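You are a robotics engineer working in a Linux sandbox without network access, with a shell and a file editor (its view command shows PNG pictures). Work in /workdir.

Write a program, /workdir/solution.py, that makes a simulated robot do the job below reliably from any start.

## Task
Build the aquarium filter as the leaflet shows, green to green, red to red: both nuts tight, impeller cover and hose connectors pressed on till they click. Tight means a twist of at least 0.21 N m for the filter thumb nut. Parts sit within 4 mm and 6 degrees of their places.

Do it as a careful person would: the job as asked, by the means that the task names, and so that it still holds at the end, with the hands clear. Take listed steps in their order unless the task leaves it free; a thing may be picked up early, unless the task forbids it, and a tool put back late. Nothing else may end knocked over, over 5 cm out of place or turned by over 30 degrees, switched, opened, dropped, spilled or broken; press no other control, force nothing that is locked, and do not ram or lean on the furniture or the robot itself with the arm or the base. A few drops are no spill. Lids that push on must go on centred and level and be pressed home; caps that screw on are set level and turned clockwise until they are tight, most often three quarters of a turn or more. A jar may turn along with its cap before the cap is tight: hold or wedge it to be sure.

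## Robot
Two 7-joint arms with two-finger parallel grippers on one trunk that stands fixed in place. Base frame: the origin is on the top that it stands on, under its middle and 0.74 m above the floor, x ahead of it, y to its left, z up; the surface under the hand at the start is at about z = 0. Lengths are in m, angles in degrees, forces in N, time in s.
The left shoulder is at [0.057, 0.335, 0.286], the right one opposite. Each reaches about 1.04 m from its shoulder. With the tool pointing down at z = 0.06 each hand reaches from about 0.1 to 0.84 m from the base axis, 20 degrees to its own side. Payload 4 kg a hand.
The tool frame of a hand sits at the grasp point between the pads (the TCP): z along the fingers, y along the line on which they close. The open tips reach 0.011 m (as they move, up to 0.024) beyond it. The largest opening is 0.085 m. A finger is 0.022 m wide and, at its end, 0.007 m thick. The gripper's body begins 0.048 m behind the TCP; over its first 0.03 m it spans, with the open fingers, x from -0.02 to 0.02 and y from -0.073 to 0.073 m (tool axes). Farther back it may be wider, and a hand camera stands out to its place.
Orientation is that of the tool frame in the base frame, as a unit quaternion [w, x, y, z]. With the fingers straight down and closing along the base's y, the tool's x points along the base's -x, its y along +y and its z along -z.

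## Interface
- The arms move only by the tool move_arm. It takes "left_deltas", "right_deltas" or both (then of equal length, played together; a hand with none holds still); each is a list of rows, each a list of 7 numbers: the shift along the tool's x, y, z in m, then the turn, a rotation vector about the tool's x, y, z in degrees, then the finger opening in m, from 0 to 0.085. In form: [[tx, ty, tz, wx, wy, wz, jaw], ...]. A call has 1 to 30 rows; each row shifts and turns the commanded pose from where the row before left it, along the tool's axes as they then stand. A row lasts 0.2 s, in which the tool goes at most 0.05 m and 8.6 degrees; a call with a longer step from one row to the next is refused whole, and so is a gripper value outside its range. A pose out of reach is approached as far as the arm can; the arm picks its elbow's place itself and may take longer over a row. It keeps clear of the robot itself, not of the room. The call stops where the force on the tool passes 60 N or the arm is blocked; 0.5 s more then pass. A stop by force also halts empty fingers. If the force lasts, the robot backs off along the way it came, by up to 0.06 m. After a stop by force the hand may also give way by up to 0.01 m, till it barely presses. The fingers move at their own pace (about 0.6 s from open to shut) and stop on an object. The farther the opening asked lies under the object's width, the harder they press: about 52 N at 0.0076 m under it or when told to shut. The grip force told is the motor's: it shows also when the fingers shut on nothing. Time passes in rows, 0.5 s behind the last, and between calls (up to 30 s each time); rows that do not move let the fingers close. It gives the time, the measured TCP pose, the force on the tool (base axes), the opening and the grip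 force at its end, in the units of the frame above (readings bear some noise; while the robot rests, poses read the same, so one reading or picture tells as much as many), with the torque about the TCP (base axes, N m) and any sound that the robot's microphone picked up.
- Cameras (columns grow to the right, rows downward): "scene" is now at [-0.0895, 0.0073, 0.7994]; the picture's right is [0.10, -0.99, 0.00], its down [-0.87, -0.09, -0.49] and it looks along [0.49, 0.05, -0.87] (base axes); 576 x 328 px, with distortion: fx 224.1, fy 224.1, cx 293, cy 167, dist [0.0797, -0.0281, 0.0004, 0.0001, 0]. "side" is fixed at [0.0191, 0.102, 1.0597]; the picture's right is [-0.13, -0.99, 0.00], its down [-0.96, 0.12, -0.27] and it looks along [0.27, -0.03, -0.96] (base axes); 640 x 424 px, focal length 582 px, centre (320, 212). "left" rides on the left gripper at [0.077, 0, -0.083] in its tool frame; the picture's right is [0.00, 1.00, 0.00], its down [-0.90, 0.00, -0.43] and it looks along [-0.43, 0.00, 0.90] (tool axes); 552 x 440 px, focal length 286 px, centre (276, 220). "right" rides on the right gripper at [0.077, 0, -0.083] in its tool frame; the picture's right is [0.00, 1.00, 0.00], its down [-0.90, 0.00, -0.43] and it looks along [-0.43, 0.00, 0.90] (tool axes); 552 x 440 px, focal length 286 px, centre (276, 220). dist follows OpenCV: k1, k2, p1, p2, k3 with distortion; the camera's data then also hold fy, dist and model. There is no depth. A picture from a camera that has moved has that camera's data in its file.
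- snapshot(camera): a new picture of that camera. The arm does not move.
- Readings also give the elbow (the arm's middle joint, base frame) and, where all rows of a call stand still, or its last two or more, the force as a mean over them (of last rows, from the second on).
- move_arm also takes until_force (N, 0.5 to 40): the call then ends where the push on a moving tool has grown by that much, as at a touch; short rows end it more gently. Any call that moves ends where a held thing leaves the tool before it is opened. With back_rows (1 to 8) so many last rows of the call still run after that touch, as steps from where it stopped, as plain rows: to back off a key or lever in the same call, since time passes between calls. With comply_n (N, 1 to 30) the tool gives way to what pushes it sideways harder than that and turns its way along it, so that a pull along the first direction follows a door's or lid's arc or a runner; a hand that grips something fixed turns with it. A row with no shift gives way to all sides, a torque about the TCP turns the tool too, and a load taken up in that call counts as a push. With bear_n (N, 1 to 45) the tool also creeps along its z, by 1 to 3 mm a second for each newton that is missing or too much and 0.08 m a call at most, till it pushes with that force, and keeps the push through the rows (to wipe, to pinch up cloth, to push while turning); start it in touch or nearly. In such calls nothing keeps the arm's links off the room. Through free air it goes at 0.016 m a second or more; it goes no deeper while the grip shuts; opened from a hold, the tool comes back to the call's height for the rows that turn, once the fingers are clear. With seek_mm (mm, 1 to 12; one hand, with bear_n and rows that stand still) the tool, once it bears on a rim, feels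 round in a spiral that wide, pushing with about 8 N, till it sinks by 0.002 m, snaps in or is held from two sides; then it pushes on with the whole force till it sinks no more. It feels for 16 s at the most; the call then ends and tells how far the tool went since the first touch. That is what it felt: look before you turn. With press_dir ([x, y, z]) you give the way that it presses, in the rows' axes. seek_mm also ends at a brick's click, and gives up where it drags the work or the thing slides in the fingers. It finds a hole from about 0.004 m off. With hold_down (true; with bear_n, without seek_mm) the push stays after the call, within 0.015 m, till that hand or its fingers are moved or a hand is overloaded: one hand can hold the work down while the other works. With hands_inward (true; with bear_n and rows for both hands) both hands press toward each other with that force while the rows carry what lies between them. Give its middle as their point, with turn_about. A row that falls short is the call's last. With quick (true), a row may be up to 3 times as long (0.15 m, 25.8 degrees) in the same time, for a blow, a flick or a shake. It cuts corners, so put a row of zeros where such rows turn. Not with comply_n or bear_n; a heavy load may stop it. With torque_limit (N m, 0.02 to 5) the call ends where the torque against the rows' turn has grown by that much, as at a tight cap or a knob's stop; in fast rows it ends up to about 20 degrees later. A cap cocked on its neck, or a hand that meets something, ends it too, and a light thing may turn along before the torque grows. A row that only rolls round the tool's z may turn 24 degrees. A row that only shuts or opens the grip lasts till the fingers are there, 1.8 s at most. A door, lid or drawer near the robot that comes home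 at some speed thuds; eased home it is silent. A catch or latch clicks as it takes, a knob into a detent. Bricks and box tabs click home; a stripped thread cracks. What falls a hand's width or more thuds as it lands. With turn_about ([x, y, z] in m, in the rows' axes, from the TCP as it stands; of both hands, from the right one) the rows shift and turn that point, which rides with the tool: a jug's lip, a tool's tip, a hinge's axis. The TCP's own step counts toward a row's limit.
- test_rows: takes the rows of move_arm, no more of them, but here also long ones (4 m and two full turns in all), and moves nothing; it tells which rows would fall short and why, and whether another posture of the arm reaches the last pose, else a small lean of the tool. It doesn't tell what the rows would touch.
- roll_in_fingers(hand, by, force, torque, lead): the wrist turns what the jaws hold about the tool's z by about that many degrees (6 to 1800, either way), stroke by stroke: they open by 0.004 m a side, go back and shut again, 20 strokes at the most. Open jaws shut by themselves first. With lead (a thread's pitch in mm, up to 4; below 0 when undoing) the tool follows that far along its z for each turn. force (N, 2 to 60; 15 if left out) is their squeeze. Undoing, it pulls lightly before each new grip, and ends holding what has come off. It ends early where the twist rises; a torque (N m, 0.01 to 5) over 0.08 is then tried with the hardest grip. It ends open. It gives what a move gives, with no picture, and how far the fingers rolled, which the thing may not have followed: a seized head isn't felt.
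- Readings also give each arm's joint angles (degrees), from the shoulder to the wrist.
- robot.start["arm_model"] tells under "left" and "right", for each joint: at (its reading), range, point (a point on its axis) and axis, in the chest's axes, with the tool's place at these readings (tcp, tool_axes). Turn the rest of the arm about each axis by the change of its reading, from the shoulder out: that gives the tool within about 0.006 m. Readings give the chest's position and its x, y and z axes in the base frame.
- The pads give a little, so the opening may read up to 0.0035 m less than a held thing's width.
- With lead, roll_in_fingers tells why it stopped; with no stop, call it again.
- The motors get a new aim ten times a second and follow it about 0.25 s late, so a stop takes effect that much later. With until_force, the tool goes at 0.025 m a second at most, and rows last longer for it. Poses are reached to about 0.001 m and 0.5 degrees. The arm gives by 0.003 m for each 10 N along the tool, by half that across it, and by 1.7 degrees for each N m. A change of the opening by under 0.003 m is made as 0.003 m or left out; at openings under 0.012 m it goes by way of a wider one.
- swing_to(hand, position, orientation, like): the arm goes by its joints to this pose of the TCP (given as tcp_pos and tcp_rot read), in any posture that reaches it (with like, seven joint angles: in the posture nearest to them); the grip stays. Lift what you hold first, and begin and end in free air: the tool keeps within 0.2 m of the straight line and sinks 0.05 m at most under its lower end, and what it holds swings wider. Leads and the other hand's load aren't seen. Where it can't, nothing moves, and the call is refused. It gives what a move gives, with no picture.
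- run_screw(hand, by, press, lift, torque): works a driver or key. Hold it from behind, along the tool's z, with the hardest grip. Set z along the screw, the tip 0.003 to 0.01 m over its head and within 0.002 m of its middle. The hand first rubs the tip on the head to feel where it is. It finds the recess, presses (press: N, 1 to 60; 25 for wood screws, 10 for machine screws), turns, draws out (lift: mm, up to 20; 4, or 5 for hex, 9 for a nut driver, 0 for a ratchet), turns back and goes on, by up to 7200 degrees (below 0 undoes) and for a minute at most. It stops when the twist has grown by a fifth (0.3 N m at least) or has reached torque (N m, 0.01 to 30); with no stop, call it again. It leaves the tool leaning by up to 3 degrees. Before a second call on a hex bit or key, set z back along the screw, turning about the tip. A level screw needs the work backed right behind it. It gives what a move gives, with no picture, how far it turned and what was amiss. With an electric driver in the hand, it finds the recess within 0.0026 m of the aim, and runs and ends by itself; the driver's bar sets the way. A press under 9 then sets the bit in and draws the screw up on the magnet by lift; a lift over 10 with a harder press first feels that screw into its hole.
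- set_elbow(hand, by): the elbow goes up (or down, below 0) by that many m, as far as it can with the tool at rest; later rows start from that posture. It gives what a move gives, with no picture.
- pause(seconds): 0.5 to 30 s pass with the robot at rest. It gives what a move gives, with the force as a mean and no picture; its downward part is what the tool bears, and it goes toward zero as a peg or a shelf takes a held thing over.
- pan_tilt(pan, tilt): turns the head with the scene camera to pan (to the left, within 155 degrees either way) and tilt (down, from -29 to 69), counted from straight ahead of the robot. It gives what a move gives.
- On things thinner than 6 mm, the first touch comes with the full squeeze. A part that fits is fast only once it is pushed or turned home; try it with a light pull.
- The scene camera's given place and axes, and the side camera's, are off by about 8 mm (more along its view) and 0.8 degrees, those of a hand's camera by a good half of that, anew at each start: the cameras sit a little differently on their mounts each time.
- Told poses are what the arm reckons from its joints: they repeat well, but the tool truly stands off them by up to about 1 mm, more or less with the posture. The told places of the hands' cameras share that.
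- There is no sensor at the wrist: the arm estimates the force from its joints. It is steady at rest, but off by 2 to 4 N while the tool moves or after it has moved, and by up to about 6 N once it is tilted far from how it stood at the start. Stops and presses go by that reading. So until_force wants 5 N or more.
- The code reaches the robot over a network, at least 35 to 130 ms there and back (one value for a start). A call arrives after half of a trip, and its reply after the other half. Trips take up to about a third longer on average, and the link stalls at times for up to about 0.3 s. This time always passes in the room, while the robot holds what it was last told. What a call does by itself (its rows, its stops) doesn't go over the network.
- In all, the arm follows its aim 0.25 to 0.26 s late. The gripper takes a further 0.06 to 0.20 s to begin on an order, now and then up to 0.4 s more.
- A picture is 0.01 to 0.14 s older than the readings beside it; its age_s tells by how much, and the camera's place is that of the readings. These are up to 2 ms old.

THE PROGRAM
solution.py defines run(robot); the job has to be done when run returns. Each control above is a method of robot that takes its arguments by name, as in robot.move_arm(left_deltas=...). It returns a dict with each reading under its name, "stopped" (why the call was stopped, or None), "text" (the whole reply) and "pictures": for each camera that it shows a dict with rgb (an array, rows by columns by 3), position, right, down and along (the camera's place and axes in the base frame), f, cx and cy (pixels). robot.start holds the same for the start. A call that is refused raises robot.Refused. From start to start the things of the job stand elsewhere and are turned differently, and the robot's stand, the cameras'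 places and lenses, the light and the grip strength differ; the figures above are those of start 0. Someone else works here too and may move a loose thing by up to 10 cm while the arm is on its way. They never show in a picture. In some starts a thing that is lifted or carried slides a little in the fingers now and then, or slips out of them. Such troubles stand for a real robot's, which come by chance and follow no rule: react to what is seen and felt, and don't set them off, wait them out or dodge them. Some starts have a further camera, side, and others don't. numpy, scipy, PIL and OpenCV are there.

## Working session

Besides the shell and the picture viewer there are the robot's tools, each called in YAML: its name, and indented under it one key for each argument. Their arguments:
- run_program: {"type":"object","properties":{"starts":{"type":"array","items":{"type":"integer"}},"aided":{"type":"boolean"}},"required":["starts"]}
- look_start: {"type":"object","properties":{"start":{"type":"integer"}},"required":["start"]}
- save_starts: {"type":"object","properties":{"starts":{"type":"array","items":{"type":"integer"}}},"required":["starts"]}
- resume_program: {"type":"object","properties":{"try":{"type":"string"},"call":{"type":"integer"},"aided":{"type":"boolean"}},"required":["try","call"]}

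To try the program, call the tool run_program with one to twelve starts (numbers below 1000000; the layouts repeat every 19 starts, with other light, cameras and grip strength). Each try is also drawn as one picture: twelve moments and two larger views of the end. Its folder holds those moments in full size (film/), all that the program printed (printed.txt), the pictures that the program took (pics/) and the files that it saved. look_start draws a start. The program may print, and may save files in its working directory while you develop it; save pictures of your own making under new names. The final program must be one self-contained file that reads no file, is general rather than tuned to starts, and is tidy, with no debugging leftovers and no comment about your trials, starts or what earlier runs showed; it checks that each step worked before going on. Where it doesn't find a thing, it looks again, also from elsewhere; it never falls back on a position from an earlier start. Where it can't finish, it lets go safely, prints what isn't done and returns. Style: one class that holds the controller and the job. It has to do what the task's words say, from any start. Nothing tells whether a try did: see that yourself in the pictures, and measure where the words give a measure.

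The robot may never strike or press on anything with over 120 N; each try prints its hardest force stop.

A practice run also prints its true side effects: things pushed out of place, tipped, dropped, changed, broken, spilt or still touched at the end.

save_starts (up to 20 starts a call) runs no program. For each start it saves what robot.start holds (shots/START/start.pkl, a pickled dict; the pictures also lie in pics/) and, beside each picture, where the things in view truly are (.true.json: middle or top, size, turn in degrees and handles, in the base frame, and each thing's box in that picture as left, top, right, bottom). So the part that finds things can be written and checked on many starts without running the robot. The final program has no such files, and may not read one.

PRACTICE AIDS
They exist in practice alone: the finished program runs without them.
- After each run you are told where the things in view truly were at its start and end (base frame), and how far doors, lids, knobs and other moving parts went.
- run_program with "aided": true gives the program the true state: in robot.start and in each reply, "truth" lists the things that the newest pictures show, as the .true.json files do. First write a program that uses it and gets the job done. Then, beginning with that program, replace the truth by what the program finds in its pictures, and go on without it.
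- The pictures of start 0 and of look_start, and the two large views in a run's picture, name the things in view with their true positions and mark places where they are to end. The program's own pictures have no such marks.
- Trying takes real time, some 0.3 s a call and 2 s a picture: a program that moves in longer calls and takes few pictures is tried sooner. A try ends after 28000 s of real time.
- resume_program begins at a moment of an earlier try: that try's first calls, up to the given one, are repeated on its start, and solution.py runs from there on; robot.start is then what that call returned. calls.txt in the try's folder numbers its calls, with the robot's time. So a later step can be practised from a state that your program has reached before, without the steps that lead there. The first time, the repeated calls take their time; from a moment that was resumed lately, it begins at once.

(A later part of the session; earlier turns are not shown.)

```bash
cd /workdir && cat src/h_seeing.py; cat tools/build.py
```

```text
    # ------------------------------------------------------------ seeing

    def snap(self):
        """A picture from the working hand's camera at rest."""
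        self.call('pause', seconds=0.5)
        picture = self.robot.snapshot(camera=self.hand)['pictures'][self.hand]
        axes = Rotation.from_matrix(np.transpose([picture['right'], picture['down'], picture['along']])).as_matrix()
        arms = [beads(forward(self.chains[hand], self.joints(hand))[1][1:6], 0.05) for hand in HANDS]
        return Record(hand=self.hand, image=picture['rgb'].astype(np.float32), told=pose(*picture['position'], axes),
                      focal=picture['f'], centre=np.array([picture['cx'], picture['cy']]) - 0.5, tool=self.tool(),
                      gap=self.felt('finger_gap'), body=np.concatenate([self.mast(), self.pedestals(), *arms]))

    def calibrate(self, views):
        """Finds how a camera sits on its hand from the open fingers, which stand still in all its pictures."""
        told = np.mean([(inverse(view.tool) @ view.told)[:3, 3] for view in views], 0)
        blend = Record(image=np.mean([view.image for view in views], 0), frame=MOUNT, focal=views[0].focal,
                       centre=views[0].centre, hiders=[])
        freedom = MOUNT_DOUBT @ adjoint(MOUNT).T
        rough = [fit(PADS, pose(*MOUNT[:3, 2] * along), [blend], freedom, 40) for along in np.arange(-0.021, 0.022, 0.007)]
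        pads = max((fit(PADS, found.frame, [blend], 0.4 * freedom, 8) for found in rough), key=lambda found: found.score)
        return Record(told=pose(*told, MOUNT[:3, :3]), true=inverse(pads.frame) @ MOUNT, score=pads.score,
                      balance=table_balance([view.image for view in views]))

    def develop(self, view):
        """Gives a picture its true pose and its colours."""
        camera = self.cameras[view.hand]
        view.tool = view.told @ inverse(camera.told)
        view.frame = view.tool @ camera.true
        view.colours = view.wiped = colours_in(view.image * camera.balance)
        view.hiders = [(gripper(view.gap), view.tool)]
        if self.load and self.load.hand == view.hand:
            self.load.part.frame = view.tool @ self.load.hold
        return view

    def look(self):
        return self.develop(self.snap())

    def sight(self, view, part):
        """The view with all other parts as things that may hide this one."""
        others = [(other.sort.form, other.frame) for other in self.parts if other is not part and not other.lost]
        return [Record(**{**vars(view), 'hiders': view.hiders + others})]

    def overview(self, view):
        """Prepares a view for a search by taking the robot and its load out of it."""
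        if self.load and self.load.hand == view.hand:
            view.hiders.append((self.load.part.sort.form, view.tool @ self.load.hold))
        for form, frame in view.hiders:
            view.colours[grown(silhouette(view, form, frame), 3)] = 0
        blank_out(view, view.body)
        view.wiped, view.usual = view.colours.copy(), np.zeros_like(view.colours)
        return view

    def tour(self, hand, goals, enough=None):
        """Pictures from those of the tool poses that the hand can get to."""
        views = []
        for goal in goals:
            if len(views) != enough and self.easiest(hand, [goal], OPEN, rise=max(0, TRAVEL_HEIGHT - goal[2, 3]))[0] < 10:
                try:
                    self.travel(hand, goal)
                    if goal[2, 3] < TRAVEL_HEIGHT and not self.held:
                        self.move(goal)
                except RuntimeError:
                    continue
                views.append(self.snap())
        return views

    def survey(self):
        """Looks over the whole table with both hands, from other places each time."""
        aside = turn(Z, 137 * self.searches)[:2, 0] * 0.06 * (self.searches > 0)
        views, self.searches = [], self.searches + 1
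        for hand, side in (('right', -1), ('left', 1)):
            taken = self.tour(hand, [pose(*aside + (x, side * y), SURVEY_HEIGHT) @ turn(Z, side * yaw) @ DOWN for x, y, yaw in SURVEY])
            self.expect(len(taken) > 3, f'the {hand} hand cannot look round')
            if hand not in self.cameras:
                self.cameras[hand] = self.calibrate(taken)
            views += [self.overview(self.develop(view)) for view in taken]
        self.take_stock(views, self.clutter[:0])
        if not self.missing():
            self.clutter = leftovers(views)
        if not len(self.spots):
            feet = [chain.points[0] for chain in self.chains.values()] + [part.frame[:3, 3] for part in self.standing()]
            self.table = table_map(views, feet)
            self.spots = table_spots(views, feet, self.table)

    def missing(self):
        """The parts of the filter that were seen and have gone from there."""
        return [part for part in self.parts if part.lost and part.frame is not None and part.sort.grips]

    def take_stock(self, views, clutter):
        """Checks the parts that the views show well, and hunts off the clutter for those that are missing."""
        for part in self.standing():
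            if views_on(part.sort, part.frame, views)[1] > 0.8:
                sights = [self.sight(view, part)[0] for view in views]
                found = match(part.sort, part.frame, sights, play(part.sort, part.frame, 0.002, 0.001), 6)
                part.frame, part.lost = at_height(found.frame, part.frame[2, 3]), not found.there
        for part in self.standing():
            wipe(views, part.sort, part.frame)
        for part in self.parts:
            found = part.lost and self.search(part, views, clutter)
            if found:
                part.frame, part.lost, part.vague = found.frame, False, part.frame is not None
                wipe(views, part.sort, part.frame)

    def search(self, part, views, clutter):
        """Hunts for a part. A loose one that has gone from where it was may have fallen anywhere."""
        places, free = [] if part.frame is None else [part.frame], grown(self.table, 5) & (relief(clutter, CELL) == 0)
        if part.name == 'grid':
            places += [other.frame @ slot for other in self.standing() if other.name == 'stand' for slot in STAND_SLOTS]
        if part.frame is None and part.seat is None or part.name in ('case', 'stand'):
            return hunt(part.sort, views, places, free)
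        seat = None if part.seat is None or self.filter.lost else self.filter.frame @ part.seat
        return hunt(part.sort, views, places, free, np.r_[self.things(), self.mast(), self.pedestals()], seat)

    def look_round(self, place, level=0.0, heights=(0.32,)):
        """Takes stock from all sides of a place, from the lowest of the heights over its level that the hand can get to."""
        self.searches += 1
        goals = [pose(*place[:2], level + height) @ turn(Z, yaw + 30 * self.searches) @ pose(0.07 - 0.35 * height + aside) @ DOWN
                 for aside in (0, -0.1, 0.1) for height in heights for yaw in (0, 180, 90, 270)]
        views = []
        for hand in (self.hand, OTHER[self.hand]):
            views += [self.overview(self.develop(view)) for view in self.tour(hand, goals, 4 - len(views))]
        if views:
            self.take_stock(views, self.clutter)

    def inspect(self, part):
        """Makes sure from close by how a part lies that has turned up again."""
        if part.vague and not part.lost and part is not self.filter:
            middle, part.lost = carry(part.frame, part.sort.middle), True
            self.look_round(middle, middle[2], (0.11, 0.2) if part.sort.round else (0.2, 0.3))
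        part.vague = False

    def find(self, part):
        """Looks for a lost part where it last was, and then over the whole table."""
        self.inspect(part)
        if part.lost and part.frame is not None:
            self.look_round(part.frame[:3, 3])
            self.inspect(part)
        if part.lost:
            self.survey()
            self.inspect(part)
        self.expect(not part.lost, f'the {part.name} is not to be found')

    def track(self, part, view, shift):
        """Refines the pose of a part that should stand where it was last seen."""
        sights = self.sight(view, part)
        found = near_by(part.sort, part.frame, sights, shift)
        part.lost = not found.there
        self.expect(found.there, f'the {part.name} is not where it was')
        part.frame = at_height(found.frame, part.frame[2, 3])
        if part.name in ('nut', 'cover'):
            other = near_by(part.sort, part.frame @ overturned(part.sort.middle), sights, shift)
            if other.worth > found.worth + 0.08:
                part.frame = other.frame
                raise RuntimeError(f'the {part.name} lies the other way round')

    def check_load(self, view):
        """Finds how the part sits in the fingers, where it may have slid or swivelled.

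        Against a ground of its own colour it is faint; if it is then where it was, the hold stays as it is.
        """
        load, sights = self.load, self.sight(view, self.load.part)
        self.expect(self.grasps(), f'the {load.part.name} is out of the fingers')
        found = in_fingers(load, sights, [0], [0])
        if found.score < max(0.55, load.score - 0.08):
            farthest, margin = (0.013, 0.05) if load.part.sort.round else (0.025, 0.1)
            other = in_fingers(load, sights, np.arange(-0.006, farthest, 0.006), range(-32, 33, 8))
            found = other if other.worth > found.worth + margin else found
        if found.score > min(0.45, load.score) or found.fill < 0.6 or abs(found.slide) > 0.002 or abs(found.swivel) > 4:
            load.sure = found.score > 0.36
            self.expect(load.sure, f'the {load.part.name} is askew in the fingers')
            load.part.frame, load.hold, load.score = found.frame, inverse(view.tool) @ found.frame, found.score
            load.slid += found.slide
import glob,sys
src=''.join(open(f).read() for f in sorted(glob.glob('/workdir/src/[a-y]_*.py')))
if len(sys.argv)>1:
    for f in sys.argv[1:]: src+='\n\n'+open(f).read()
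else: src+=open('/workdir/src/z_run.py').read()
open('/workdir/solution.py','w').write(src); compile(src,'solution.py','exec'); print(len(src.splitlines()),'lines')
```

```bash
cd /workdir && cat src/a_geometry.py src/b_models.py src/c_fit.py
```

```text
import functools
import itertools
import math
from types import SimpleNamespace as Record

import cv2
import numpy as np
from scipy import ndimage
from scipy.linalg import block_diag
from scipy.spatial.distance import cdist
from scipy.spatial.transform import Rotation

MM = 0.001
X, Y, Z = np.eye(3)


# ---------------------------------------------------------------- poses

def turn(axis, degrees):
    """Pose that turns about an axis through the origin."""
    return pose(rotation=cv2.Rodrigues(np.asarray(axis, float) * math.radians(degrees))[0])


def pose(x=0.0, y=0.0, z=0.0, rotation=None):
    result = np.eye(4)
    result[:3, 3] = x, y, z
    if rotation is not None:
        result[:3, :3] = rotation
    return result


def inverse(frame):
    return pose(*(-frame[:3, 3] @ frame[:3, :3]), frame[:3, :3].T)


def carry(frame, points):
    return np.asarray(points) @ frame[:3, :3].T + frame[:3, 3]


def nudge(twist):
    """Pose for a small shift (m) and rotation vector (rad)."""
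    return pose(*twist[:3], cv2.Rodrigues(np.array(twist[3:], float))[0])


def twist_of(frame):
    return np.r_[frame[:3, 3], Rotation.from_matrix(frame[:3, :3]).as_rotvec()]


def adjoint(frame):
    """Matrix that rewrites a twist given in the frame into the axes that the frame is given in."""
    result = np.kron(np.eye(2), frame[:3, :3])
    result[:3, 3:] = np.cross(frame[:3, 3], frame[:3, :3].T).T
    return result


def gap_between(first, second):
    """Distance (m) and angle (degrees) between two poses."""
    twist = twist_of(inverse(first) @ second)
    return np.linalg.norm(twist[:3]), math.degrees(np.linalg.norm(twist[3:]))


def rows_between(start, goal, count, jaw):
    """Rows that lead the tool straight from one pose to another."""
    twist = twist_of(inverse(start) @ goal)
    return [[*(twist[:3] @ nudge(twist * k / count)[:3, :3] / count).tolist(), *np.degrees(twist[3:] / count).tolist(), jaw]
            for k in range(count)]


def heading(vector):
    return math.degrees(math.atan2(vector[1], vector[0]))


def angle(first, second):
    return math.degrees(math.atan2(np.linalg.norm(np.cross(first, second)), np.dot(first, second)))


# ---------------------------------------------------------------- shapes (sizes in mm)

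def span(size):
    return np.array((-size, size) if np.isscalar(size) else size, float) * MM


def block(x, y, z, frame=np.eye(4), drawn=True):
    """Box; each extent is a range or a half size. Only drawn solids lend their edges to a fit."""
    ends = np.array([span(x), span(y), span(z)])
    return Record(frame=frame @ pose(*ends.mean(1)), half=np.diff(ends)[:, 0] / 2, radii=None, drawn=drawn)


def drum(z, radius, x=0, y=0, drawn=True):
    """Upright cylinder, or cone if two radii are given."""
    radii, ends = np.broadcast_to(np.array(radius, float) * MM, 2), span(z)
    half = np.array([radii.mean(), radii.mean(), (ends[1] - ends[0]) / 2])
    return Record(frame=pose(x * MM, y * MM, ends.mean()), half=half, radii=radii, drawn=drawn)


def ring(z, radius, x=0, y=0):
    """Circle on a level face: the rim of a hole or of a painted disc."""
    return drum((z, z), radius, x, y)


def corners(solid):
    return carry(solid.frame, solid.half * list(itertools.product((-1, 1), repeat=3)))


def outline(solid, step):
    """Points on a solid's edges, each with the normals of the two faces that meet there."""
    rows = []
    if solid.radii is None:
        for along, first, second in ((0, 1, 2), (1, 2, 0), (2, 0, 1)):
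            count = max(1, round(2 * solid.half[along] / step))
            places = np.outer((np.arange(count) + 0.5) * 2 / count - 1, np.eye(3)[along])
            for a, b in itertools.product((-1, 1), repeat=2):
                one, other = a * np.eye(3)[first], b * np.eye(3)[second]
                rows += [((place + one + other) * solid.half, one, other) for place in places]
    else:
        for side, radius in list(zip((-1, 1), solid.radii))[0 if solid.half[2] else 1:]:
            for phi in np.linspace(0, 2 * np.pi, max(12, round(2 * np.pi * radius / step)), endpoint=False):
                out = np.array([math.cos(phi), math.sin(phi), 0])
                rows.append((out * radius + side * solid.half[2] * Z, out, side * Z))
    rows = np.array(rows) @ solid.frame[:3, :3].T
    rows[:, 0] += solid.frame[:3, 3]
    return rows


def shape(*solids, step=2.0):
    """Union of solids with the sampled edges that show on it."""
    bodies = [solid for solid in solids if solid.half[2] > 0]
    made = Record(solids=solids, step=step * MM,
                  frames=np.array([inverse(solid.frame) for solid in bodies]),
                  halves=np.array([solid.half for solid in bodies]),
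                  round=np.array([solid.radii is not None for solid in bodies]))
    edges = [np.zeros((0, 3, 3))]
    for solid in solids:
        if solid.drawn:
            rows = outline(solid, made.step)
            if solid.half[2]:
                filled = sum(distance(made, rows[:, 0] + 0.3 * MM * (a * rows[:, 1] + b * rows[:, 2])) < 0
                             for a, b in ((1, 1), (1, -1), (-1, 1)))
                rows = rows[filled % 2 == 0]
            edges.append(rows)
    made.edges = np.concatenate(edges)
    made.corners = np.concatenate([corners(solid) for solid in bodies])
    return made


def lines(*ends, step=1.5):
    """Shape that consists of bare edges, each given by its two ends."""
    made, edges = shape(block(0.1, 0.1, 0.1), step=step), []
    for start, end in np.array(ends) * MM:
        length = np.linalg.norm(end - start)
        frame = Rotation.align_vectors([(end - start) / length], [Z])[0].as_matrix()
        edges += [(point, frame[:, 0], frame[:, 1]) for point in np.linspace(start, end, round(length / made.step))]
    made.edges = np.array(edges)
    return made


def skin(form, step=6 * MM):
    """Points all over a shape's surface."""
    low, high = form.corners.min(0), form.corners.max(0)
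    axes = [np.linspace(a, b, 2 + int((b - a) / step)) for a, b in zip(low, high)]
    points = np.stack(np.meshgrid(*axes), -1).reshape(-1, 3)
    return np.r_[points[np.abs(distance(form, points) + step / 2) < step * 0.51], form.edges[:, 0]]


def facets(form, rng, count):
    """So many points spread evenly over a shape's surface, and its normals there."""
    points = rng.uniform(form.corners.min(0) - MM, form.corners.max(0) + MM, (200 * count, 3))
    points = points[np.abs(distance(form, points)) < 0.7 * MM]
    chosen, gaps = [], np.full(len(points), np.inf)
    for _ in range(count):
        chosen.append(points[gaps.argmax()])
        gaps = np.minimum(gaps, np.linalg.norm(points - chosen[-1], axis=1))
    normals = np.transpose([distance(form, chosen + MM * axis) - distance(form, chosen - MM * axis) for axis in (X, Y, Z)])
    return np.array(chosen), normals / (np.linalg.norm(normals, axis=1, keepdims=True) + 1e-9)


def in_solids(form, points):
    """Points in the frame of each solid of a shape."""
    return points @ form.frames[:, :3, :3].transpose(0, 2, 1) + form.frames[:, None, :3, 3]


def distance(form, points):
    """Signed distance of points from a shape."""
    local = np.abs(in_solids(form, points))
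    local[form.round, :, 0] = np.hypot(local[form.round, :, 0], local[form.round, :, 1])
    local[form.round, :, 1] = -1
    beyond = local - form.halves[:, None]
    return (np.linalg.norm(np.maximum(beyond, 0), axis=2) + np.minimum(beyond.max(2), 0)).min(0)


def hidden(form, points, eye, swell):
    """Which points the shape, swollen by so much, hides from the eye."""
    start = in_solids(form, points)
    way = in_solids(form, eye[None]) - start + 1e-12
    half = np.maximum(form.halves + swell, 1e-6)[:, None]
    one, other = (-half - start) / way, (half - start) / way
    enter, leave = np.minimum(one, other), np.maximum(one, other)
    flat, drift = start[form.round, :, :2], way[form.round, :, :2]
    a, b = (drift ** 2).sum(2), (flat * drift).sum(2)
    root = np.sqrt(np.maximum(b ** 2 - a * ((flat ** 2).sum(2) - half[form.round, :, 0] ** 2), 0))
    enter[form.round, :, 0], leave[form.round, :, 0] = (-b - root) / a, (-b + root) / a
    return (np.maximum(enter.max(2), 0) < np.minimum(leave.min(2), 1)).any(0)


def edges_from(form, eye):
    """Edge points and their face normals that show from the eye, the sides of round solids included."""
    edges = [form.edges]
    for solid in form.solids:
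        if solid.drawn and solid.radii is not None and solid.half[2] > form.step / 2:
            local = eye - solid.frame[:3, 3]
            spread = math.acos(min(1.0, solid.half[0] / (math.hypot(*local[:2]) + 1e-9)))
            count = max(1, round(2 * solid.half[2] / form.step))
            share = (np.arange(count)[:, None] + 0.5) / count
            for phi in math.atan2(local[1], local[0]) + np.array([-spread, spread]):
                out = np.array([math.cos(phi), math.sin(phi), 0])
                low, high = (out * solid.radii[:, None] + np.outer((-1, 1), Z) * solid.half[2])
                points = solid.frame[:3, 3] + low + share * (high - low)
                normals = np.broadcast_to([out, np.cross(Z, out)], (count, 2, 3))
                edges.append(np.concatenate([points[:, None], normals], 1))
    edges = np.concatenate(edges)
    return edges[~hidden(form, edges[:, 0], eye, -0.25 * MM)]


EDGE_CONTRAST = 8.0
VIEW_SLACK = 0.5
ELBOW_SWINGS = np.tile(np.arange(-60, 61, 10), 2)
LEVEL = np.eye(4)
DOWN = pose(rotation=np.diag([-1.0, 1.0, -1.0]))
HANDS = ('left', 'right')
OTHER = {'left': 'right', 'right': 'left'}
PARKING = {'left': pose(0.15, 0.72, 0.42) @ turn(Z, -105) @ DOWN, 'right': pose(0.15, -0.72, 0.42) @ turn(Z, 105) @ DOWN}
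OPEN = 0.085
BITE = 0.008
MOUNT = pose(0.077, 0, -0.083) @ turn(Y, -25.48) @ turn(Z, 90)
MOUNT_DOUBT = np.diag([0.003, 0.003, 0.007, *np.radians([0.4] * 3)])
ARM_RADIUS, SHOULDER_RADIUS = 0.058, 0.07
TRAVEL_HEIGHT = 0.2
SURVEY_HEIGHT = 0.42
SURVEY = [(0.25, 0.65, 180), (0.35, 0.7, -90), (0.3, 0.45, 0), (0.3, 0.38, 180), (0.55, 0.45, 180), (0.55, 0.12, 180),
          (0.25, 0.12, 180), (0.35, 0, 90), (0.25, 0.12, 0)]
GIVE, BOWING = 0.0003, 20
RIM = 0.07
SNAP_ON = ('cover', 'red connector', 'green connector')
PITCH = 2
THREAD = 2150
TIGHT = 0.3
AWKWARD = 12
TRIES = 9
KNOWN, WOOD, DARK, PALE, RED, ORANGE, YELLOW, GREEN, TEAL, BLUE = 2 ** np.arange(10)
WOOD_COLOUR = np.array([205, 160, 95], np.float32)
CELL = 0.004
MAP_CORNER, MAP_SIZE = np.array([-0.16, -0.96]), (240, 480)


def fingertip(gap):
    """How far the fingertips reach beyond the TCP at an opening."""
    return math.sqrt(0.0575 ** 2 - (gap / 2 - 0.0057) ** 2) - 0.033


CASE = shape(block((-119, -100), 45, (0, 70)), block((100, 119), 45, (0, 70)),
             block(100, (-45, -41), (0, 70)), block(100, (41, 45), (0, 70)), block(100, 41, (0, 6), drawn=False),
             block((41, 100), 41, (6, 60)), drum((60, 68), 19.5, 71), ring(68, 16.5, 71),
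             drum((70, 120), 3, -110), drum((70, 120), 3, 110),
             *[block((x - 1.5, x + 1.5), y, (6, 68)) for x in (-56.4, -48.2, -2.7, 5.5) for y in ((-41, -37.3), (37.3, 41))], step=3)
LID = shape(block(119, 45, (0, 36)), block(21.5, 6, (36, 55.5)), *[s for x in (-58, 58) for s in
            (drum((36, 47.5), 7.1, x), ring(36.7, 17.4, x), ring(47.5, 4.4, x))], ring(36, 4.1, -110), ring(36, 4.1, 110), step=3)
FOAM = shape(block(18.9, 38.9, (0.3, 89.3)), step=3)
CARBON = shape(block(15.2, 39.3, (0, 90)), step=3)
GRID = shape(block(2, 40, (0, 90)), step=3)
STAND = shape(block(65, 48, (0, 5)), drum((5, 22), 10.4, 45), ring(22, 8, 45),
              *[block((x - 1.5, x + 1.5), 35, (5, 26), drawn=False) for x in (-54.5, -45.5, -9.5, -0.5)], step=3)
COVER = shape(drum((0, 20.5), 22), drum((20.5, 33), 8), ring(33, 5.3), ring(0, 19.8))
NUT = shape(drum((0, 4), 8), drum((4, 17), 13.75), ring(0, 3.5), ring(17, 3.5), step=1.5)
IMPELLER = shape(drum((0, 28), 7), drum((28, 30), 14.5), drum((30, 43), 4.9),
                 *[block(14.3, 1, (30, 43), turn(Z, a)) for a in (0, 60, 120)], step=1.5)
CONNECTOR = shape(drum((0, 22), 11.8), drum((22, 24.5), (11.8, 9), drawn=False), ring(0, 7.7), drum((24.5, 42.5), 7.6, drawn=False),
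                  drum((42, 48), (7.6, 6.3), drawn=False), drum((29, 42), 7.6), ring(48, 6.3), ring(48, 4.7), step=1.5)


PADS = lines(*[((x0, side * y0, z0), (x1, side * y1, z1)) for side in (-1, 1) for x0, y0, z0, x1, y1, z1 in (
    (-11, 43.05, -25, -11, 43.05, 4), (-5, 43.05, 10.9, 5, 43.05, 10.9), (11, 44.3, -25, 11, 44.3, 5),
    (11, 49.55, -25, 11, 49.55, -5), (11, 45, -26.9, 11, 49, -26.9))])


@functools.lru_cache
def gripper(gap, whole=False):
    """The fingers and their linkage at an opening; whole, also the camera and the wrist."""
    tip, side = fingertip(gap) / MM, gap / 2 / MM
    boxes = [(11, (side, side + 7), (tip - 38, tip)), (8, (side + 7, side + 11), (tip - 40, tip - 9)),
             (19, (side + 2, side + 17), (tip - 60, tip - 39)), (14, (side, side + 30), (tip - 60, tip - 46))]
    solids = [block(x, sorted(way * np.array(y)), z, drawn=False) for x, y, z in boxes for way in (-1, 1)]
    solids += [block(20, 73 - share * (42.5 - side), (-100, tip - depth), drawn=False)
               for depth, share in ((58, 0.68), (70, 0.48), (82, 0.3))]
    solids += [block(32, 42, (-140, -64), drawn=False)]
    if whole:
        solids += [block((30, 97), 18, (-108, -66), drawn=False), block((30, 84), 47, (-168, -125), drawn=False),
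                   block(40, 42, (-140, -76), drawn=False), drum((-350, -120), 49, drawn=False)]
    return shape(*solids)


# ---------------------------------------------------------------- fitting shapes to pictures

def project(view, points):
    local = carry(inverse(view.frame), points)
    depth = np.maximum(local[..., 2:], 1e-4)
    return local[..., :2] / depth * view.focal + view.centre


def sample(image, pixels, outside=0.0):
    """Bilinear values of an image at an array of (column, row) places."""
    flat = pixels.reshape(-1, pixels.shape[-2], 2).astype(np.float32)
    values = cv2.remap(image, flat, None, cv2.INTER_LINEAR, borderValue=(outside,) * 3)
    return values.reshape(pixels.shape[:-1] + image.shape[2:])


def visible(view, points):
    """Which points lie inside the picture with nothing known in front of them."""
    pixels, eye, middle = project(view, points), view.frame[:3, 3], points.mean(0)
    shown = ((pixels > 4) & (pixels < 2 * view.centre - 4)).all(1)
    sight = np.linspace(eye, middle, 30)
    for form, frame in view.hiders:
        back = inverse(frame)
        near = carry(back, sight)
        off = np.maximum(form.corners.min(0) - near, near - form.corners.max(0)).max(1).min()
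        if shown.any() and off < np.ptp(points, axis=0).max():
            shown[shown] = ~hidden(form, carry(back, points[shown]), carry(back, eye), 0.5 * MM)
    return shown


def probe(form, frame, view, reach):
    """Looks across each visible edge of a posed shape for edges in the picture.

    Gives how far (pixels) each edge point moves across its edge for a twist of the shape in its own
    frame, and for each half pixel up to the reach the weight and exact offset of a picture edge.
    A crease between two faces in view often shows no contrast, so it has half the share of an outline.
    """
    to_camera = inverse(view.frame) @ frame
    edges = edges_from(form, inverse(to_camera)[:3, 3])
    edges = edges[visible(view, carry(frame, edges[:, 0]))]
    if not len(edges):
        return None
    pixels, local = project(view, carry(frame, edges[:, 0])), carry(to_camera, edges[:, 0])
    lens = np.concatenate([np.broadcast_to(np.eye(2), (len(local), 2, 2)), -local[:, :2, None] / local[:, 2:, None]], 2)
    lens = lens * view.focal / local[:, 2:, None] @ to_camera[:3, :3]
    along = (lens @ np.cross(edges[:, 1], edges[:, 2])[..., None])[..., 0]
    length = np.linalg.norm(along, axis=1, keepdims=True) + 1e-9
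    along /= length
    across = along[:, ::-1] * (1, -1)
    shift = np.einsum('ni,nij->nj', across, lens)
    crease = np.einsum('nij,nj->ni', edges[:, 1:] @ to_camera[:3, :3].T, local).max(1) < -0.03 * local[:, 2]
    offsets = np.arange(-reach - 1, reach + 1.1, 0.5)
    line = pixels[:, None] + offsets[:, None] * across[:, None]
    profile = sum(sample(view.image, line + step * along[:, None]) for step in (-1, 0, 1)) / 3
    slope = np.linalg.norm(profile[:, 2:] - profile[:, :-2], axis=2)
    before, here, after = slope[:, :-2], slope[:, 1:-1], slope[:, 2:]
    peak = (here > before) & (here >= after)
    exact = offsets[2:-2] + np.where(peak, 0.25 * (before - after) / np.minimum(before + after - 2 * here, -1e-6), 0)
    return Record(moves=np.c_[shift, np.cross(edges[:, 0], shift)], across=across, offset=exact, pixels=pixels,
                  weight=peak * here ** 2 / (here ** 2 + EDGE_CONTRAST ** 2),
                  share=np.minimum(1, length[:, 0] * form.step / 3) * np.where(crease, 0.5, 1))


def search(probed, moves, reach):
    """Step, in units of its own spread, that lays the most edge points on picture edges."""
    rng = np.random.default_rng(0)
    pick = rng.permutation(len(moves))[:500]
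    moves, share, weight = np.float32(moves[pick]), probed.share[pick], np.float32(probed.weight[pick])

    def rate(steps, blur):
        bell = np.exp(-0.5 * (np.arange(-8, 9) / 2 / blur) ** 2, dtype=np.float32)
        padded = np.pad(weight, ((0, 0), (8, 8)))
        field = np.max([value * padded[:, k:k + weight.shape[1]] for k, value in enumerate(bell)], 0)
        field[:, [0, -1]] = field.mean()
        bins = np.clip(2 * (np.float32(steps) @ moves.T + reach) + 0.5, 0, field.shape[1] - 1).astype(np.int32)
        return field[np.arange(len(moves)), bins] @ share / share.sum() - 0.004 * (steps ** 2).sum(-1)

    steps, seeds = 1.2 * rng.normal(size=(2500, moves.shape[1])), []
    steps = steps[np.argsort(-rate(steps, 1.8))]
    while len(seeds) < 12 and len(steps):
        seeds.append(steps[0])
        steps = steps[np.linalg.norm((steps - steps[0]) * np.std(moves, 0), axis=1) > 1.5]
    best = np.array(seeds)
    for blur, size in ((1.4, 0.35), (1.0, 0.17), (0.7, 0.08)):
        trials = best[:, None] + size * rng.normal(size=(len(best), 80, moves.shape[1]))
        trials[:, 0] = best
        scores = rate(trials, blur)
        best = trials[np.arange(len(best)), scores.argmax(1)]
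    return best[scores.max(1).argmax()]


def settle(moves, probed, so_far, widths):
    """Least squares step to the nearest picture edges, and how well each edge point then agrees."""
    step, so_far = np.zeros(moves.shape[1]), np.pad(so_far, (0, moves.shape[1] - len(so_far)))
    for width in widths:
        near = probed.weight * np.exp(-0.5 * ((probed.offset - (moves @ step)[:, None]) / width) ** 2)
        total = near.sum(1)
        weight = probed.share * total / (total + 0.15)
        aim = (near * probed.offset).sum(1) / (total + 1e-9)
        step = np.linalg.solve((moves.T * weight) @ moves + np.eye(len(step)), moves.T @ (weight * aim) - so_far)
    return step, near.max(1)


def merge(probes):
    return Record(**{key: np.concatenate([getattr(one, key) for one in probes])
                     for key in ('moves', 'offset', 'weight', 'share')})


def fit(form, frame, views, freedom, reach=12):
    """Moves a shape onto its edges in the views, which may each be a little off the others.

    The rows of freedom are the twists, in the shape's frame, that it may make, each as large as it is unsure.
    Gives the pose, the share of the edges that agree, and how many edge points were in view.
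    """
    so_far = np.zeros(len(freedom))
    for widths in (None, (1.5, 1.2, 1.0), (1.0, 0.8, 0.7, 0.7)):
        placed = frame @ nudge(so_far @ freedom)
        probes = list(filter(None, (probe(form, placed, view, 4 if widths else reach) for view in views)))
        if not probes:
            return Record(frame=frame, score=0.0, count=0)
        probed = merge(probes)
        moves = probed.moves @ freedom.T
        if widths:
            slack = VIEW_SLACK * (len(probes) > 1) * block_diag(*[one.across for one in probes])
            step, agree = settle(np.c_[moves, slack], probed, so_far, widths)
        else:
            step = search(probed, moves, reach)
        so_far = so_far + step[:len(so_far)]
    return Record(frame=frame @ nudge(so_far @ freedom), score=agree @ probed.share / probed.share.sum(), count=probed.share.sum())


def loose(frame, shift, spin, lift=0.0, tip=0.0):
    """Freedom of a thing on a level top: shift and lift in m, spin and tip in degrees."""
    sizes = np.array([shift, shift, lift, *np.radians([tip, tip, spin])])
    return (np.kron(np.eye(2), frame[:3, :3]) * sizes[:, None])[sizes > 0]
```

```bash
cd /workdir && cat src/d_find.py src/e_arm.py
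```

```text
# ---------------------------------------------------------------- finding things by their colours

def table_balance(images):
    """Gains that bring the table, which fills most of the pictures, to its usual colour."""
    pixels = np.concatenate([image[::4, ::4].reshape(-1, 3) for image in images])
    hue, strength, value = cv2.cvtColor(pixels[None] / 255, cv2.COLOR_RGB2HSV)[0].T
    return WOOD_COLOUR / np.median(pixels[(abs(hue - 35) < 12) & (abs(strength - 0.55) < 0.25) & (value > 0.25)], 0)


def colours_in(image):
    """The class of each pixel of a balanced picture."""
    hue, strength, value = cv2.split(cv2.cvtColor(cv2.GaussianBlur(image, (0, 0), 0.6) / 255, cv2.COLOR_RGB2HSV))
    table = np.quantile(np.r_[hue[(abs(hue - 36) < 12) & (strength > 0.35) & (value > 0.3)], [35] * 500], 0.3)
    vivid = strength + 0.42 * value
    rules = ((DARK, value < 0.2),
             (BLUE, (abs(hue - 212) < 17) & (strength > 0.55) & (strength * value > 0.22)),
             (GREEN, (abs(hue - 122) < 30) & (strength > 0.4)),
             (TEAL, (abs(hue - 168) < 20) & (strength > 0.2)),
             (RED, (abs(hue - 188) > 175) & (strength > 0.4)),
             (ORANGE, (strength > 0.5) & (hue < np.where(vivid > 1.1, 33, 26))),
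             (YELLOW, (hue > table + 5) & (hue < 65) & (vivid > 0.93)),
             (WOOD, (abs(hue - 40) < 20) & (strength > np.maximum(0.3, 0.8 - value / 2))),
             (DARK, value < 0.37))
    return np.select([rule for _, rule in rules], [colour for colour, _ in rules], PALE).astype(np.uint16)


def silhouette(view, form, frame):
    """Which pixels a posed shape covers."""
    mask = np.zeros(view.image.shape[:2], np.uint8)
    for solid in form.solids:
        points = carry(frame, outline(solid, 0.01)[:, 0] if solid.radii is not None else corners(solid))
        if (carry(inverse(view.frame), points)[:, 2] > 0.005).all():
            cv2.fillConvexPoly(mask, cv2.convexHull(np.rint(project(view, points)).astype(np.int32)), 1)
    return mask


def grown(mask, pixels):
    return cv2.dilate(mask.astype(np.uint8), np.ones((2 * pixels + 1,) * 2, np.uint8)) > 0


def level_map(view, values, height):
    """What a picture shows of a level plane, on the grid of the table's map; zero where it shows nothing."""
    plane = np.array([[CELL, 0, MAP_CORNER[0]], [0, CELL, MAP_CORNER[1]], [0, 0, height], [0, 0, 1]])
    lens = np.array([[view.focal, 0, view.centre[0]], [0, view.focal, view.centre[1]], [0, 0, 1]])
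    homography = lens @ (inverse(view.frame) @ plane)[:3]
    ahead = np.add.outer(np.arange(MAP_SIZE[1]) * homography[2, 1], np.arange(MAP_SIZE[0]) * homography[2, 0])
    flags = cv2.INTER_NEAREST | cv2.WARP_INVERSE_MAP
    return cv2.warpPerspective(values, homography, MAP_SIZE, flags=flags) * (ahead + homography[2, 2] > 0)


def count_views(views, colours, height):
    """For each cell of a level plane, how many views show one of the colours there, and how many show it at all."""
    shown = np.array([level_map(view, view.wiped, height) for view in views])
    return ((shown & colours) > 0).sum(0), (shown > KNOWN).sum(0)


def shaded(colours):
    """Pale things look dark in a shadow."""
    return colours | DARK if colours & PALE else colours


def guesses(sort, rest, views):
    """Poses at which cuts through a resting part lie on its colours while the space round them does not."""
    reach, cuts = round(sort.size / CELL) + 4, []
    for mark in sort.marks:
        points = carry(rest, mark.skin)
        for height in np.quantile(points[:, 2], (0.15, 0.85)):
            cut = np.zeros((2 * reach + 1,) * 2, np.float32)
            near = np.rint(16 * (points[np.abs(points[:, 2] - height) < 0.006, :2] / CELL + reach))
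            cv2.fillConvexPoly(cut, cv2.convexHull(near.astype(np.int32)), 1, shift=4)
            around = grown(cut, 3) & ~grown(cut, 1)
            hits, seen = count_views(views, shaded(mark.colours), height)
            cuts.append((np.float32(hits / (seen + 0.5)), np.float32(cut / cut.sum() - 0.7 * around / around.sum())))
    yaws = range(0, 360, 10 if reach < 20 else 6)
    turns = [cv2.getRotationMatrix2D((reach, reach), -yaw, 1) for yaw in yaws]
    scores = np.array([sum(cv2.filter2D(votes, -1, cv2.warpAffine(cut, turned, cut.shape)) for votes, cut in cuts)
                       for turned in turns]) / len(cuts)
    best = scores.max(0)
    peaks = np.argwhere((best == cv2.dilate(best, np.ones((7, 7)))) & (best > 0.2))
    for row, column in sorted(peaks, key=lambda peak: -best[tuple(peak)])[:6]:
        place = pose(*MAP_CORNER + CELL * np.array([column, row])) @ turn(Z, yaws[scores[:, row, column].argmax()])
        yield best[row, column], place @ rest
        if len(sort.twins) == 1 or sort.round and abs(rest[2, 2]) < 0.9:
            yield best[row, column], place @ turn(Z, 180) @ rest


def colours_at(view, points):
    """The colours that a view shows at points; zero where they are out of sight."""
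    pixels = project(view, points)[None].astype(np.float32)
    return cv2.remap(view.colours, pixels, None, cv2.INTER_NEAREST)[0] * visible(view, points)


def views_on(sort, frame, views):
    """The views that show a posed part best, and the largest share of it that any of them shows."""
    points = carry(frame, sort.skin[::1 + len(sort.skin) // 40])
    shares = np.array([(colours_at(view, points) > 0).mean() for view in views])
    worth = shares / [np.linalg.norm(view.frame[:3, 3] - frame[:3, 3]) for view in views]
    return [views[k] for k in np.argsort(-worth)[:5] if worth[k] >= 0.3 * worth.max()], shares.max()


def fill(sort, frame, views):
    """Share of a posed part and of its marks that the views show in the right colours."""
    shares = []
    for mark in sort.marks:
        inner = carry(frame, 0.8 * mark.skin[::1 + len(mark.skin) // 150] + 0.2 * mark.skin.mean(0))
        shown = np.concatenate([colours_at(view, inner) for view in views])
        shares.append((((shown & shaded(mark.colours)) > 0).sum() + 3) / ((shown > 0).sum() + 4))
    return np.mean(shares)


def surroundings(view, form, frame):
    """Which pixels lie just outside a posed shape."""
    mask = silhouette(view, form, frame)
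    return grown(mask, 6) & ~grown(mask, 2)


def lightness(sort, frame, views):
    """How bright a posed part looks against what lies round it."""
    inner, outer = ([view.image[(region(view, sort.form, frame) > 0) & (view.colours > 0), 1] for view in views]
                    for region in (silhouette, surroundings))
    return np.median(np.concatenate([[1], *inner])) / (np.median(np.concatenate([[0], *outer])) + 1)


def match(sort, frame, views, freedom, reach=12):
    """Fits a part near a pose on the views that show it best, and tells whether it is there."""
    views = views_on(sort, frame, views)[0]
    found = fit(sort.form, frame, views, freedom, reach)
    found.fill = fill(sort, found.frame, views)
    found.there = found.score > 0.42 and found.fill > (0.25 if found.score > 0.68 and found.count > 50 else 0.5)
    found.there = found.there and (sort.colours != PALE or lightness(sort, found.frame, views) > 0.7)
    found.worth = found.score + found.fill / 2
    return found


def play(sort, frame, shift, lift=0.0):
    """Freedom of a part to shift, to turn by as much as moves its outline that far, and to lean unless it stands flat.

    Of the round parts only the impeller shows how it is turned about its axis.
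    """
    spin = 0 if sort.round and abs(frame[2, 2]) > 0.9 else math.degrees(shift / sort.size)
    freedom = loose(frame, shift, spin, lift, 0.05 if frame[2, 2] > 0.9 and frame[2, 3] < 0.003 else 1.5)
    return np.r_[freedom, [[0, 0, 0, 0, 0, min(0.3, shift / 0.008)]]] if sort.form is IMPELLER else freedom


def adrift(sort, shift):
    """Freedom of a part to shift, and to turn about its middle by as much as moves its outline a little farther."""
    return np.diag([shift] * 3 + [1.3 * shift / sort.size] * 3) @ adjoint(pose(*sort.middle)).T


def propped(sort, frame, things, view):
    """Whether a posed part lies close by one of the things, and sinks neither into the table nor into a part known in the view."""
    core = carry(frame, (sort.skin + sort.middle) / 2)
    sunk = max((distance(form, carry(inverse(place), core)) < 0).mean() for form, place in view.hiders)
    return (sunk < 0.15 and carry(frame, sort.skin)[:, 2].min() > -0.004
            and (distance(sort.form, carry(inverse(frame), things[:, :3])) - things[:, 3]).min() < 0.015)


def best_of(matches):
    return max((found for found in matches if found.there), key=lambda found: found.worth, default=None)


def halo(sort, frame, views):
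    """Share of the space round a posed part that the views show in the part's colours."""
    around = np.concatenate([view.wiped[surroundings(view, sort.form, frame)] for view in views])
    return ((around & sort.colours) > 0).sum() / ((around > 0).sum() + 1)


def signs(view, colours, clutter):
    """How much each pixel speaks for a thing of these colours: most where it has one that nothing known accounts for."""
    shown, behind = view.colours & shaded(colours), np.zeros(view.colours.shape, bool)
    pixels = np.rint(project(view, clutter[:, :3])).astype(int)[:, ::-1]
    behind[tuple(pixels[((pixels >= 0) & (pixels < behind.shape)).all(1)].T)] = True
    usual = view.usual | grown(behind, 6) * np.uint16(PALE | DARK)
    strange = cv2.morphologyEx(np.uint8((shown & ~usual) > 0), cv2.MORPH_CLOSE, np.ones((5, 5))) > 0
    rules = [strange, (shown & colours) > 0, (shown > 0) | (view.colours == 0), view.wiped == KNOWN]
    return cv2.GaussianBlur(np.float32(np.select(rules, [1, 0.15, 0, -0.3], -1)), (0, 0), 1)


def lumps(sort, views, area):
    """Places over an area of the map at which the views agree on a lump of a part's colours and size."""
    heights, size, levels = np.arange(0.006, 0.17, 2 * CELL), sort.size / CELL, []
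    for height in heights:
        shown = np.array([level_map(view, np.mean(view.signs, 0), height) for view in views])
        votes = np.maximum(shown.sum(0) / ((shown != 0).sum(0) + 2), 0) ** 2
        levels.append(cv2.GaussianBlur(votes * area, (0, 0), size / 3) - cv2.blur(votes, (round(3 * size) | 1,) * 2))
    best = np.max(levels, 0)
    peaks = np.argwhere((best == cv2.dilate(best, np.ones((9, 9)))) & (best > 0.001))
    return [np.r_[MAP_CORNER + CELL * np.array([column, row]), heights[np.argmax([level[row, column] for level in levels])]]
            for row, column in sorted(peaks, key=lambda peak: -best[tuple(peak)])]


def tumbles(sort, views, place, tops, rest):
    """Poses near a place and on the map's tops at which a part's outline holds the most signs of it; the best first.

    The part is tilted as in the rest, or in any way if none is given.
    """
    rng = np.random.default_rng(0)
    marks = [facets(mark.form, rng, 40 if k else 200) for k, mark in enumerate(sort.marks)]

    def rate(turns, places):
        surfaces = [(points - sort.middle) @ turns + places[:, None] for points, _ in marks]
        over = surfaces[0][..., 2] - tops[map_cells(surfaces[0])]
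        score = -(over < -0.003).mean(1) / 2 - 5 * np.maximum(over.min(1), 0) - 0.03 * ((places - place) ** 2).sum(1) / sort.size ** 2
        for view in views:
            sight = turns @ (view.frame[:3, 3] - place) / np.linalg.norm(view.frame[:3, 3] - place)
            for shown, surface, (_, normals) in zip(view.signs, surfaces, marks):
                score += (sample(shown, project(view, surface)) * np.abs(sight @ normals.T)).sum(1) / (200 * len(views))
        return score

    axes, kept = (np.ones(3), 40) if rest is None else (Z, 6)
    turns = (LEVEL if rest is None else rest)[:3, :3].T @ Rotation.from_rotvec(axes * rng.uniform(-3.2, 3.2, (75 * kept, 3))).as_matrix()
    places = place + 0.25 * sort.size * rng.normal(size=(len(turns), 3))
    best = np.argsort(-rate(turns, places))[:kept]
    for spread in np.geomspace(0.3, 0.04, 14):
        parents = np.repeat(best, 20)
        steps = spread * rng.normal(size=(len(parents), 6))
        steps[::20] = 0
        turns = turns[parents] @ Rotation.from_rotvec(axes * steps[:, :3]).as_matrix()
        places = places[parents] + 0.4 * sort.size * steps[:, 3:]
        scores = rate(turns, places)
        best = scores.reshape(kept, 20).argmax(1) + 20 * np.arange(kept)
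    return [pose(*places[k], turns[k].T) @ pose(*-sort.middle) for k in sorted(best, key=lambda k: -scores[k])]


def alike(sort, first, second):
    """Whether a part looks much the same at two poses."""
    turned = angle(first[:3, 2], second[:3, 2]) / 2 if sort.round else min(gap_between(first, second @ twin)[1] for twin in sort.twins)
    return turned < 10 and np.linalg.norm(carry(first, sort.middle) - carry(second, sort.middle)) < 0.008


def odd_guesses(sort, views, things):
    """The likeliest poses of a part that leans on one of the things or lies on top of it, fitted to the edges in view."""
    for view in views:
        view.signs = [signs(view, mark.colours, things[things[:, 3] > 0]) for mark in sort.marks]
    tops, chosen = cv2.erode(relief(things, 2 * CELL), np.ones((5, 5))), []
    for place, count in zip(lumps(sort, views, relief(things, sort.size) > 0), (8, 4, 3)):
        best = views_on(sort, pose(*place - sort.middle), views)[0]
        for rest in [*sort.rests, None]:
            enough = len(chosen) + (count if rest is None else 1)
            for frame in tumbles(sort, best, place, tops, rest):
                if len(chosen) < enough and not any(alike(sort, frame, other) for other in chosen):
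                    chosen.append(frame)
    return [match(sort, frame, views, adrift(sort, 0.004)).frame for frame in chosen]


def hunt(sort, views, likely, free, things=None, seat=None):
    """Looks for a part on the free cells of the table: at the likely poses, and all over in any way that it can lie there.

    Given the things on the table, it also looks on and against them, and given the part's seat, in that.
    """
    def rated(found, doubt=0.0):
        best, share = views_on(sort, found.frame, views)
        found.halo = halo(sort, found.frame, best)
        found.worth -= found.halo / 2 + 4 / (found.count + 1) + doubt
        found.there &= share > 0.15 and found.worth > 0.86 and (not doubt or found.score > 0.52 and found.count > 90)
        return found

    def lying(frame):
        found = rated(match(sort, frame, views, play(sort, frame, 0.004), 8))
        found.there &= free[map_cells(carry(found.frame, sort.middle))]
        return found

    usual = list(map(lying, likely))
    if things is None and any(found.there and found.score > 0.55 for found in usual):
        return best_of(usual)
    ranked = sorted(((2 * score + fill(sort, frame, views_on(sort, frame, views)[0]), frame)
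                     for rest in sort.rests for score, frame in guesses(sort, rest, views)), key=lambda guess: -guess[0])
    others = [lying(frame) for _, frame in ranked[:12]]
    if things is not None:
        odd = (match(sort, frame, views, adrift(sort, 0.002), 8) for frame in odd_guesses(sort, views, things))
        others += [rated(found, 0.06) for found in odd if propped(sort, found.frame, things, views[0])]
    if seat is not None:
        others += [rated(found, 0.03) for found in seat_fits(sort, seat, views)]
    return best_of(usual + [found for found in others if found.halo < 0.45])


def blank_out(view, balls):
    """Marks what the balls cover in a view as not shown."""
    local = carry(inverse(view.frame), balls[:, :3])
    for pixel, place, radius in zip(project(view, balls[:, :3]), local, balls[:, 3]):
        if place[2] > 0.12:
            size = view.focal * radius * np.linalg.norm(place) / place[2] ** 2
            cv2.circle(view.colours, np.rint(pixel).astype(int).tolist(), round(size), 0, -1)


def wipe(views, sort, frame):
    """Marks a part as known in the views, so that it is not found again, and notes the colours that it accounts for."""
    for view in views:
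        mask = grown(silhouette(view, sort.form, frame), 2) & (view.colours > 0)
        colours, counts = np.unique(view.colours[mask] & sort.colours, return_counts=True)
        view.wiped[mask] = KNOWN
        view.usual[mask] |= colours[counts > 0.2 * mask.sum()].sum().astype(np.uint16)
        view.hiders.append((sort.form, frame))


def leftovers(views):
    """Balls on the surface of all else that stands on the table ahead of the robot and shows in the views."""
    heights, solid = np.arange(0.008, 0.3, 2 * CELL), []
    support = np.broadcast_to(MAP_CORNER[0] + CELL * np.arange(MAP_SIZE[0]) > 0, MAP_SIZE[::-1])
    for level, height in enumerate(heights):
        wood, seen = count_views(views, WOOD | YELLOW, height)
        free = wood + (height > 0.04) * count_views(views, KNOWN, height)[0]
        filled = (seen - wood >= 2) & (free <= 0.25 * (seen - wood))
        solid.append(support & (cv2.morphologyEx(np.uint8(filled), cv2.MORPH_OPEN, np.ones((3, 3))) > 0))
        support = grown(solid[-1], level % 2)
    solid = np.array(solid)[:, ::2, ::2]
    level, row, column = np.nonzero(solid & ~ndimage.binary_erosion(solid, border_value=1))
    return np.c_[MAP_CORNER + 2 * CELL * np.c_[column, row], heights[level], np.full(len(level), CELL)]


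def hull_map(places):
    """Which cells of the table's map lie within the hull of the places."""
    cells = np.transpose(map_cells(np.asarray(places))[::-1]).astype(np.int32)
    return cv2.fillConvexPoly(np.zeros(MAP_SIZE[::-1], np.uint8), cv2.convexHull(cells), 1) > 0


def table_map(views, feet):
    """The cells of the table: among what stands on it, and where the views agree on the wood's grain, as they do not on the floor."""
    grains = []
    for view in views:
        shown = np.float32(level_map(view, view.wiped, 0) == WOOD)
        shade = shown * level_map(view, cv2.GaussianBlur(view.image[..., 1], (0, 0), 1.5), 0)
        grains.append(shown * np.sign(shade * cv2.blur(shown, (7, 7)) - cv2.blur(shade, (7, 7))))
    count = np.abs(grains).sum(0)
    agreed = cv2.blur(np.sum(grains, 0) ** 2 - count - 0.4 * count * (count - 1), (15, 15)) > 0.4
    cells = np.argwhere(cv2.morphologyEx(np.uint8(agreed), cv2.MORPH_OPEN, np.ones((11, 11))))
    return hull_map(np.r_[MAP_CORNER + CELL * cells[:, ::-1], np.array(feet)[:, :2]])


def table_spots(views, feet, table):
    """Places well inside the table's edge: among its things, or where the views show bare wood."""
    wood, seen = count_views(views, WOOD, 0)
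    bare = cv2.blur(np.float32(wood > 0.5 * seen + 0.5), (31, 31)) > 0.9
    places = np.array(list(itertools.product(np.arange(0.1, 0.6, 0.03), np.arange(-0.8, 0.8, 0.03))))
    return places[((hull_map(feet) | bare) & ~grown(~table, 16))[map_cells(places)]]


# ---------------------------------------------------------------- arm kinematics

def spins(axis, degrees):
    """Rotation matrices about one axis for an array of angles."""
    cross = np.cross(np.eye(3), axis)
    radians = np.radians(degrees)[..., None, None]
    return np.eye(3) + np.sin(radians) * cross + (1 - np.cos(radians)) * (cross @ cross)


def arm_chain(model, chest):
    """The told arm model, stretched out to zero joint angles."""
    back, axes, points = np.eye(4), [], []
    for axis, point, reading in zip(model['axis'], model['point'], model['at']):
        axes.append(back[:3, :3] @ axis / np.linalg.norm(axis))
        points.append(carry(back, np.add(point, chest)))
        back = pose(*points[-1]) @ turn(axes[-1], -reading) @ pose(*-points[-1]) @ back
    tool = back @ pose(*np.add(model['tcp'], chest), np.transpose(model['tool_axes']))
    return Record(axes=np.array(axes), points=np.array(points), tool=tool, limits=np.array(model['range']))


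def forward(chain, joints):
    """Tool poses and the places of the joints for an array of joint angles."""
    rotation = np.eye(3)
    places = [np.broadcast_to(chain.points[0], joints.shape[:-1] + (3,))]
    for k, link in enumerate(np.diff(np.r_[chain.points, [chain.tool[:3, 3]]], axis=0)):
        rotation = rotation @ spins(chain.axes[k], joints[..., k])
        places.append(places[-1] + rotation @ link)
    tools = np.zeros(joints.shape[:-1] + (4, 4))
    tools[..., :3, :3], tools[..., :3, 3], tools[..., 3, 3] = rotation @ chain.tool[:3, :3], places[-1], 1
    return tools, np.stack(places[:-1], -2)


def postures(chain, tools):
    """Joint angles for each tool pose, each swing of the elbow and both bends of the shoulder.

    Also gives how many degrees each posture keeps from the joints' limits (below zero: out of reach).
    """
    tools = np.asarray(tools)[:, None]
    shoulder = np.r_[chain.points[0, :2], chain.points[1, 2]]
    upper, lower, hand = np.diff(np.r_[chain.points[1::2, 2], chain.tool[2, 3]])
    swing, bend = np.radians(ELBOW_SWINGS)[:, None], np.repeat((1, -1), len(ELBOW_SWINGS) // 2)
    aim = tools[..., :3, 3] + 0 * swing
    for _ in range(3):
        line = aim - hand * tools[..., :3, 2] - shoulder
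        reach = np.linalg.norm(line, axis=-1, keepdims=True)
        unit = line / reach
        side = np.cross(unit, Z)
        side /= np.linalg.norm(side, axis=-1, keepdims=True) + 1e-9
        lean = np.clip((upper ** 2 + reach ** 2 - lower ** 2) / (2 * upper * reach), -1, 1)
        elbow = lean * unit + np.sqrt(1 - lean ** 2) * (np.cos(swing) * np.cross(side, unit) + np.sin(swing) * side)
        rotation, joints = np.eye(3), []
        for k, way, sign in ((0, elbow, bend), (2, line - upper * elbow, 1), (4, tools[..., :3, 2], 1)):
            way = (way[..., None, :] @ rotation)[..., 0, :]
            fall = np.cross(chain.axes[k + 1], Z)
            joints.append(np.degrees(np.arctan2(sign * (way @ np.cross(chain.axes[k], fall)), sign * (way @ fall))))
            joints.append(sign * np.degrees(np.arctan2(np.hypot(way[..., 0], way[..., 1]), way[..., 2])))
            rotation = rotation @ spins(chain.axes[k], joints[-2]) @ spins(chain.axes[k + 1], joints[-1])
        way = (tools[..., None, :3, 0] @ rotation)[..., 0, :]
        joints.append(np.degrees(np.arctan2(way @ np.cross(chain.axes[6], chain.tool[:3, 0]), way @ chain.tool[:3, 0])))
        joints = np.stack(joints, -1)
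        miss = tools[..., :3, 3] - forward(chain, joints)[0][..., :3, 3]
        aim = aim + miss
    room = np.minimum(joints - chain.limits[:, 0], chain.limits[:, 1] - joints)
    room[..., 3] = np.minimum(room[..., 3], joints[..., 3] - 20)
    return joints, np.where(np.linalg.norm(miss, axis=-1) < 0.01, room.min(-1), -1)
```

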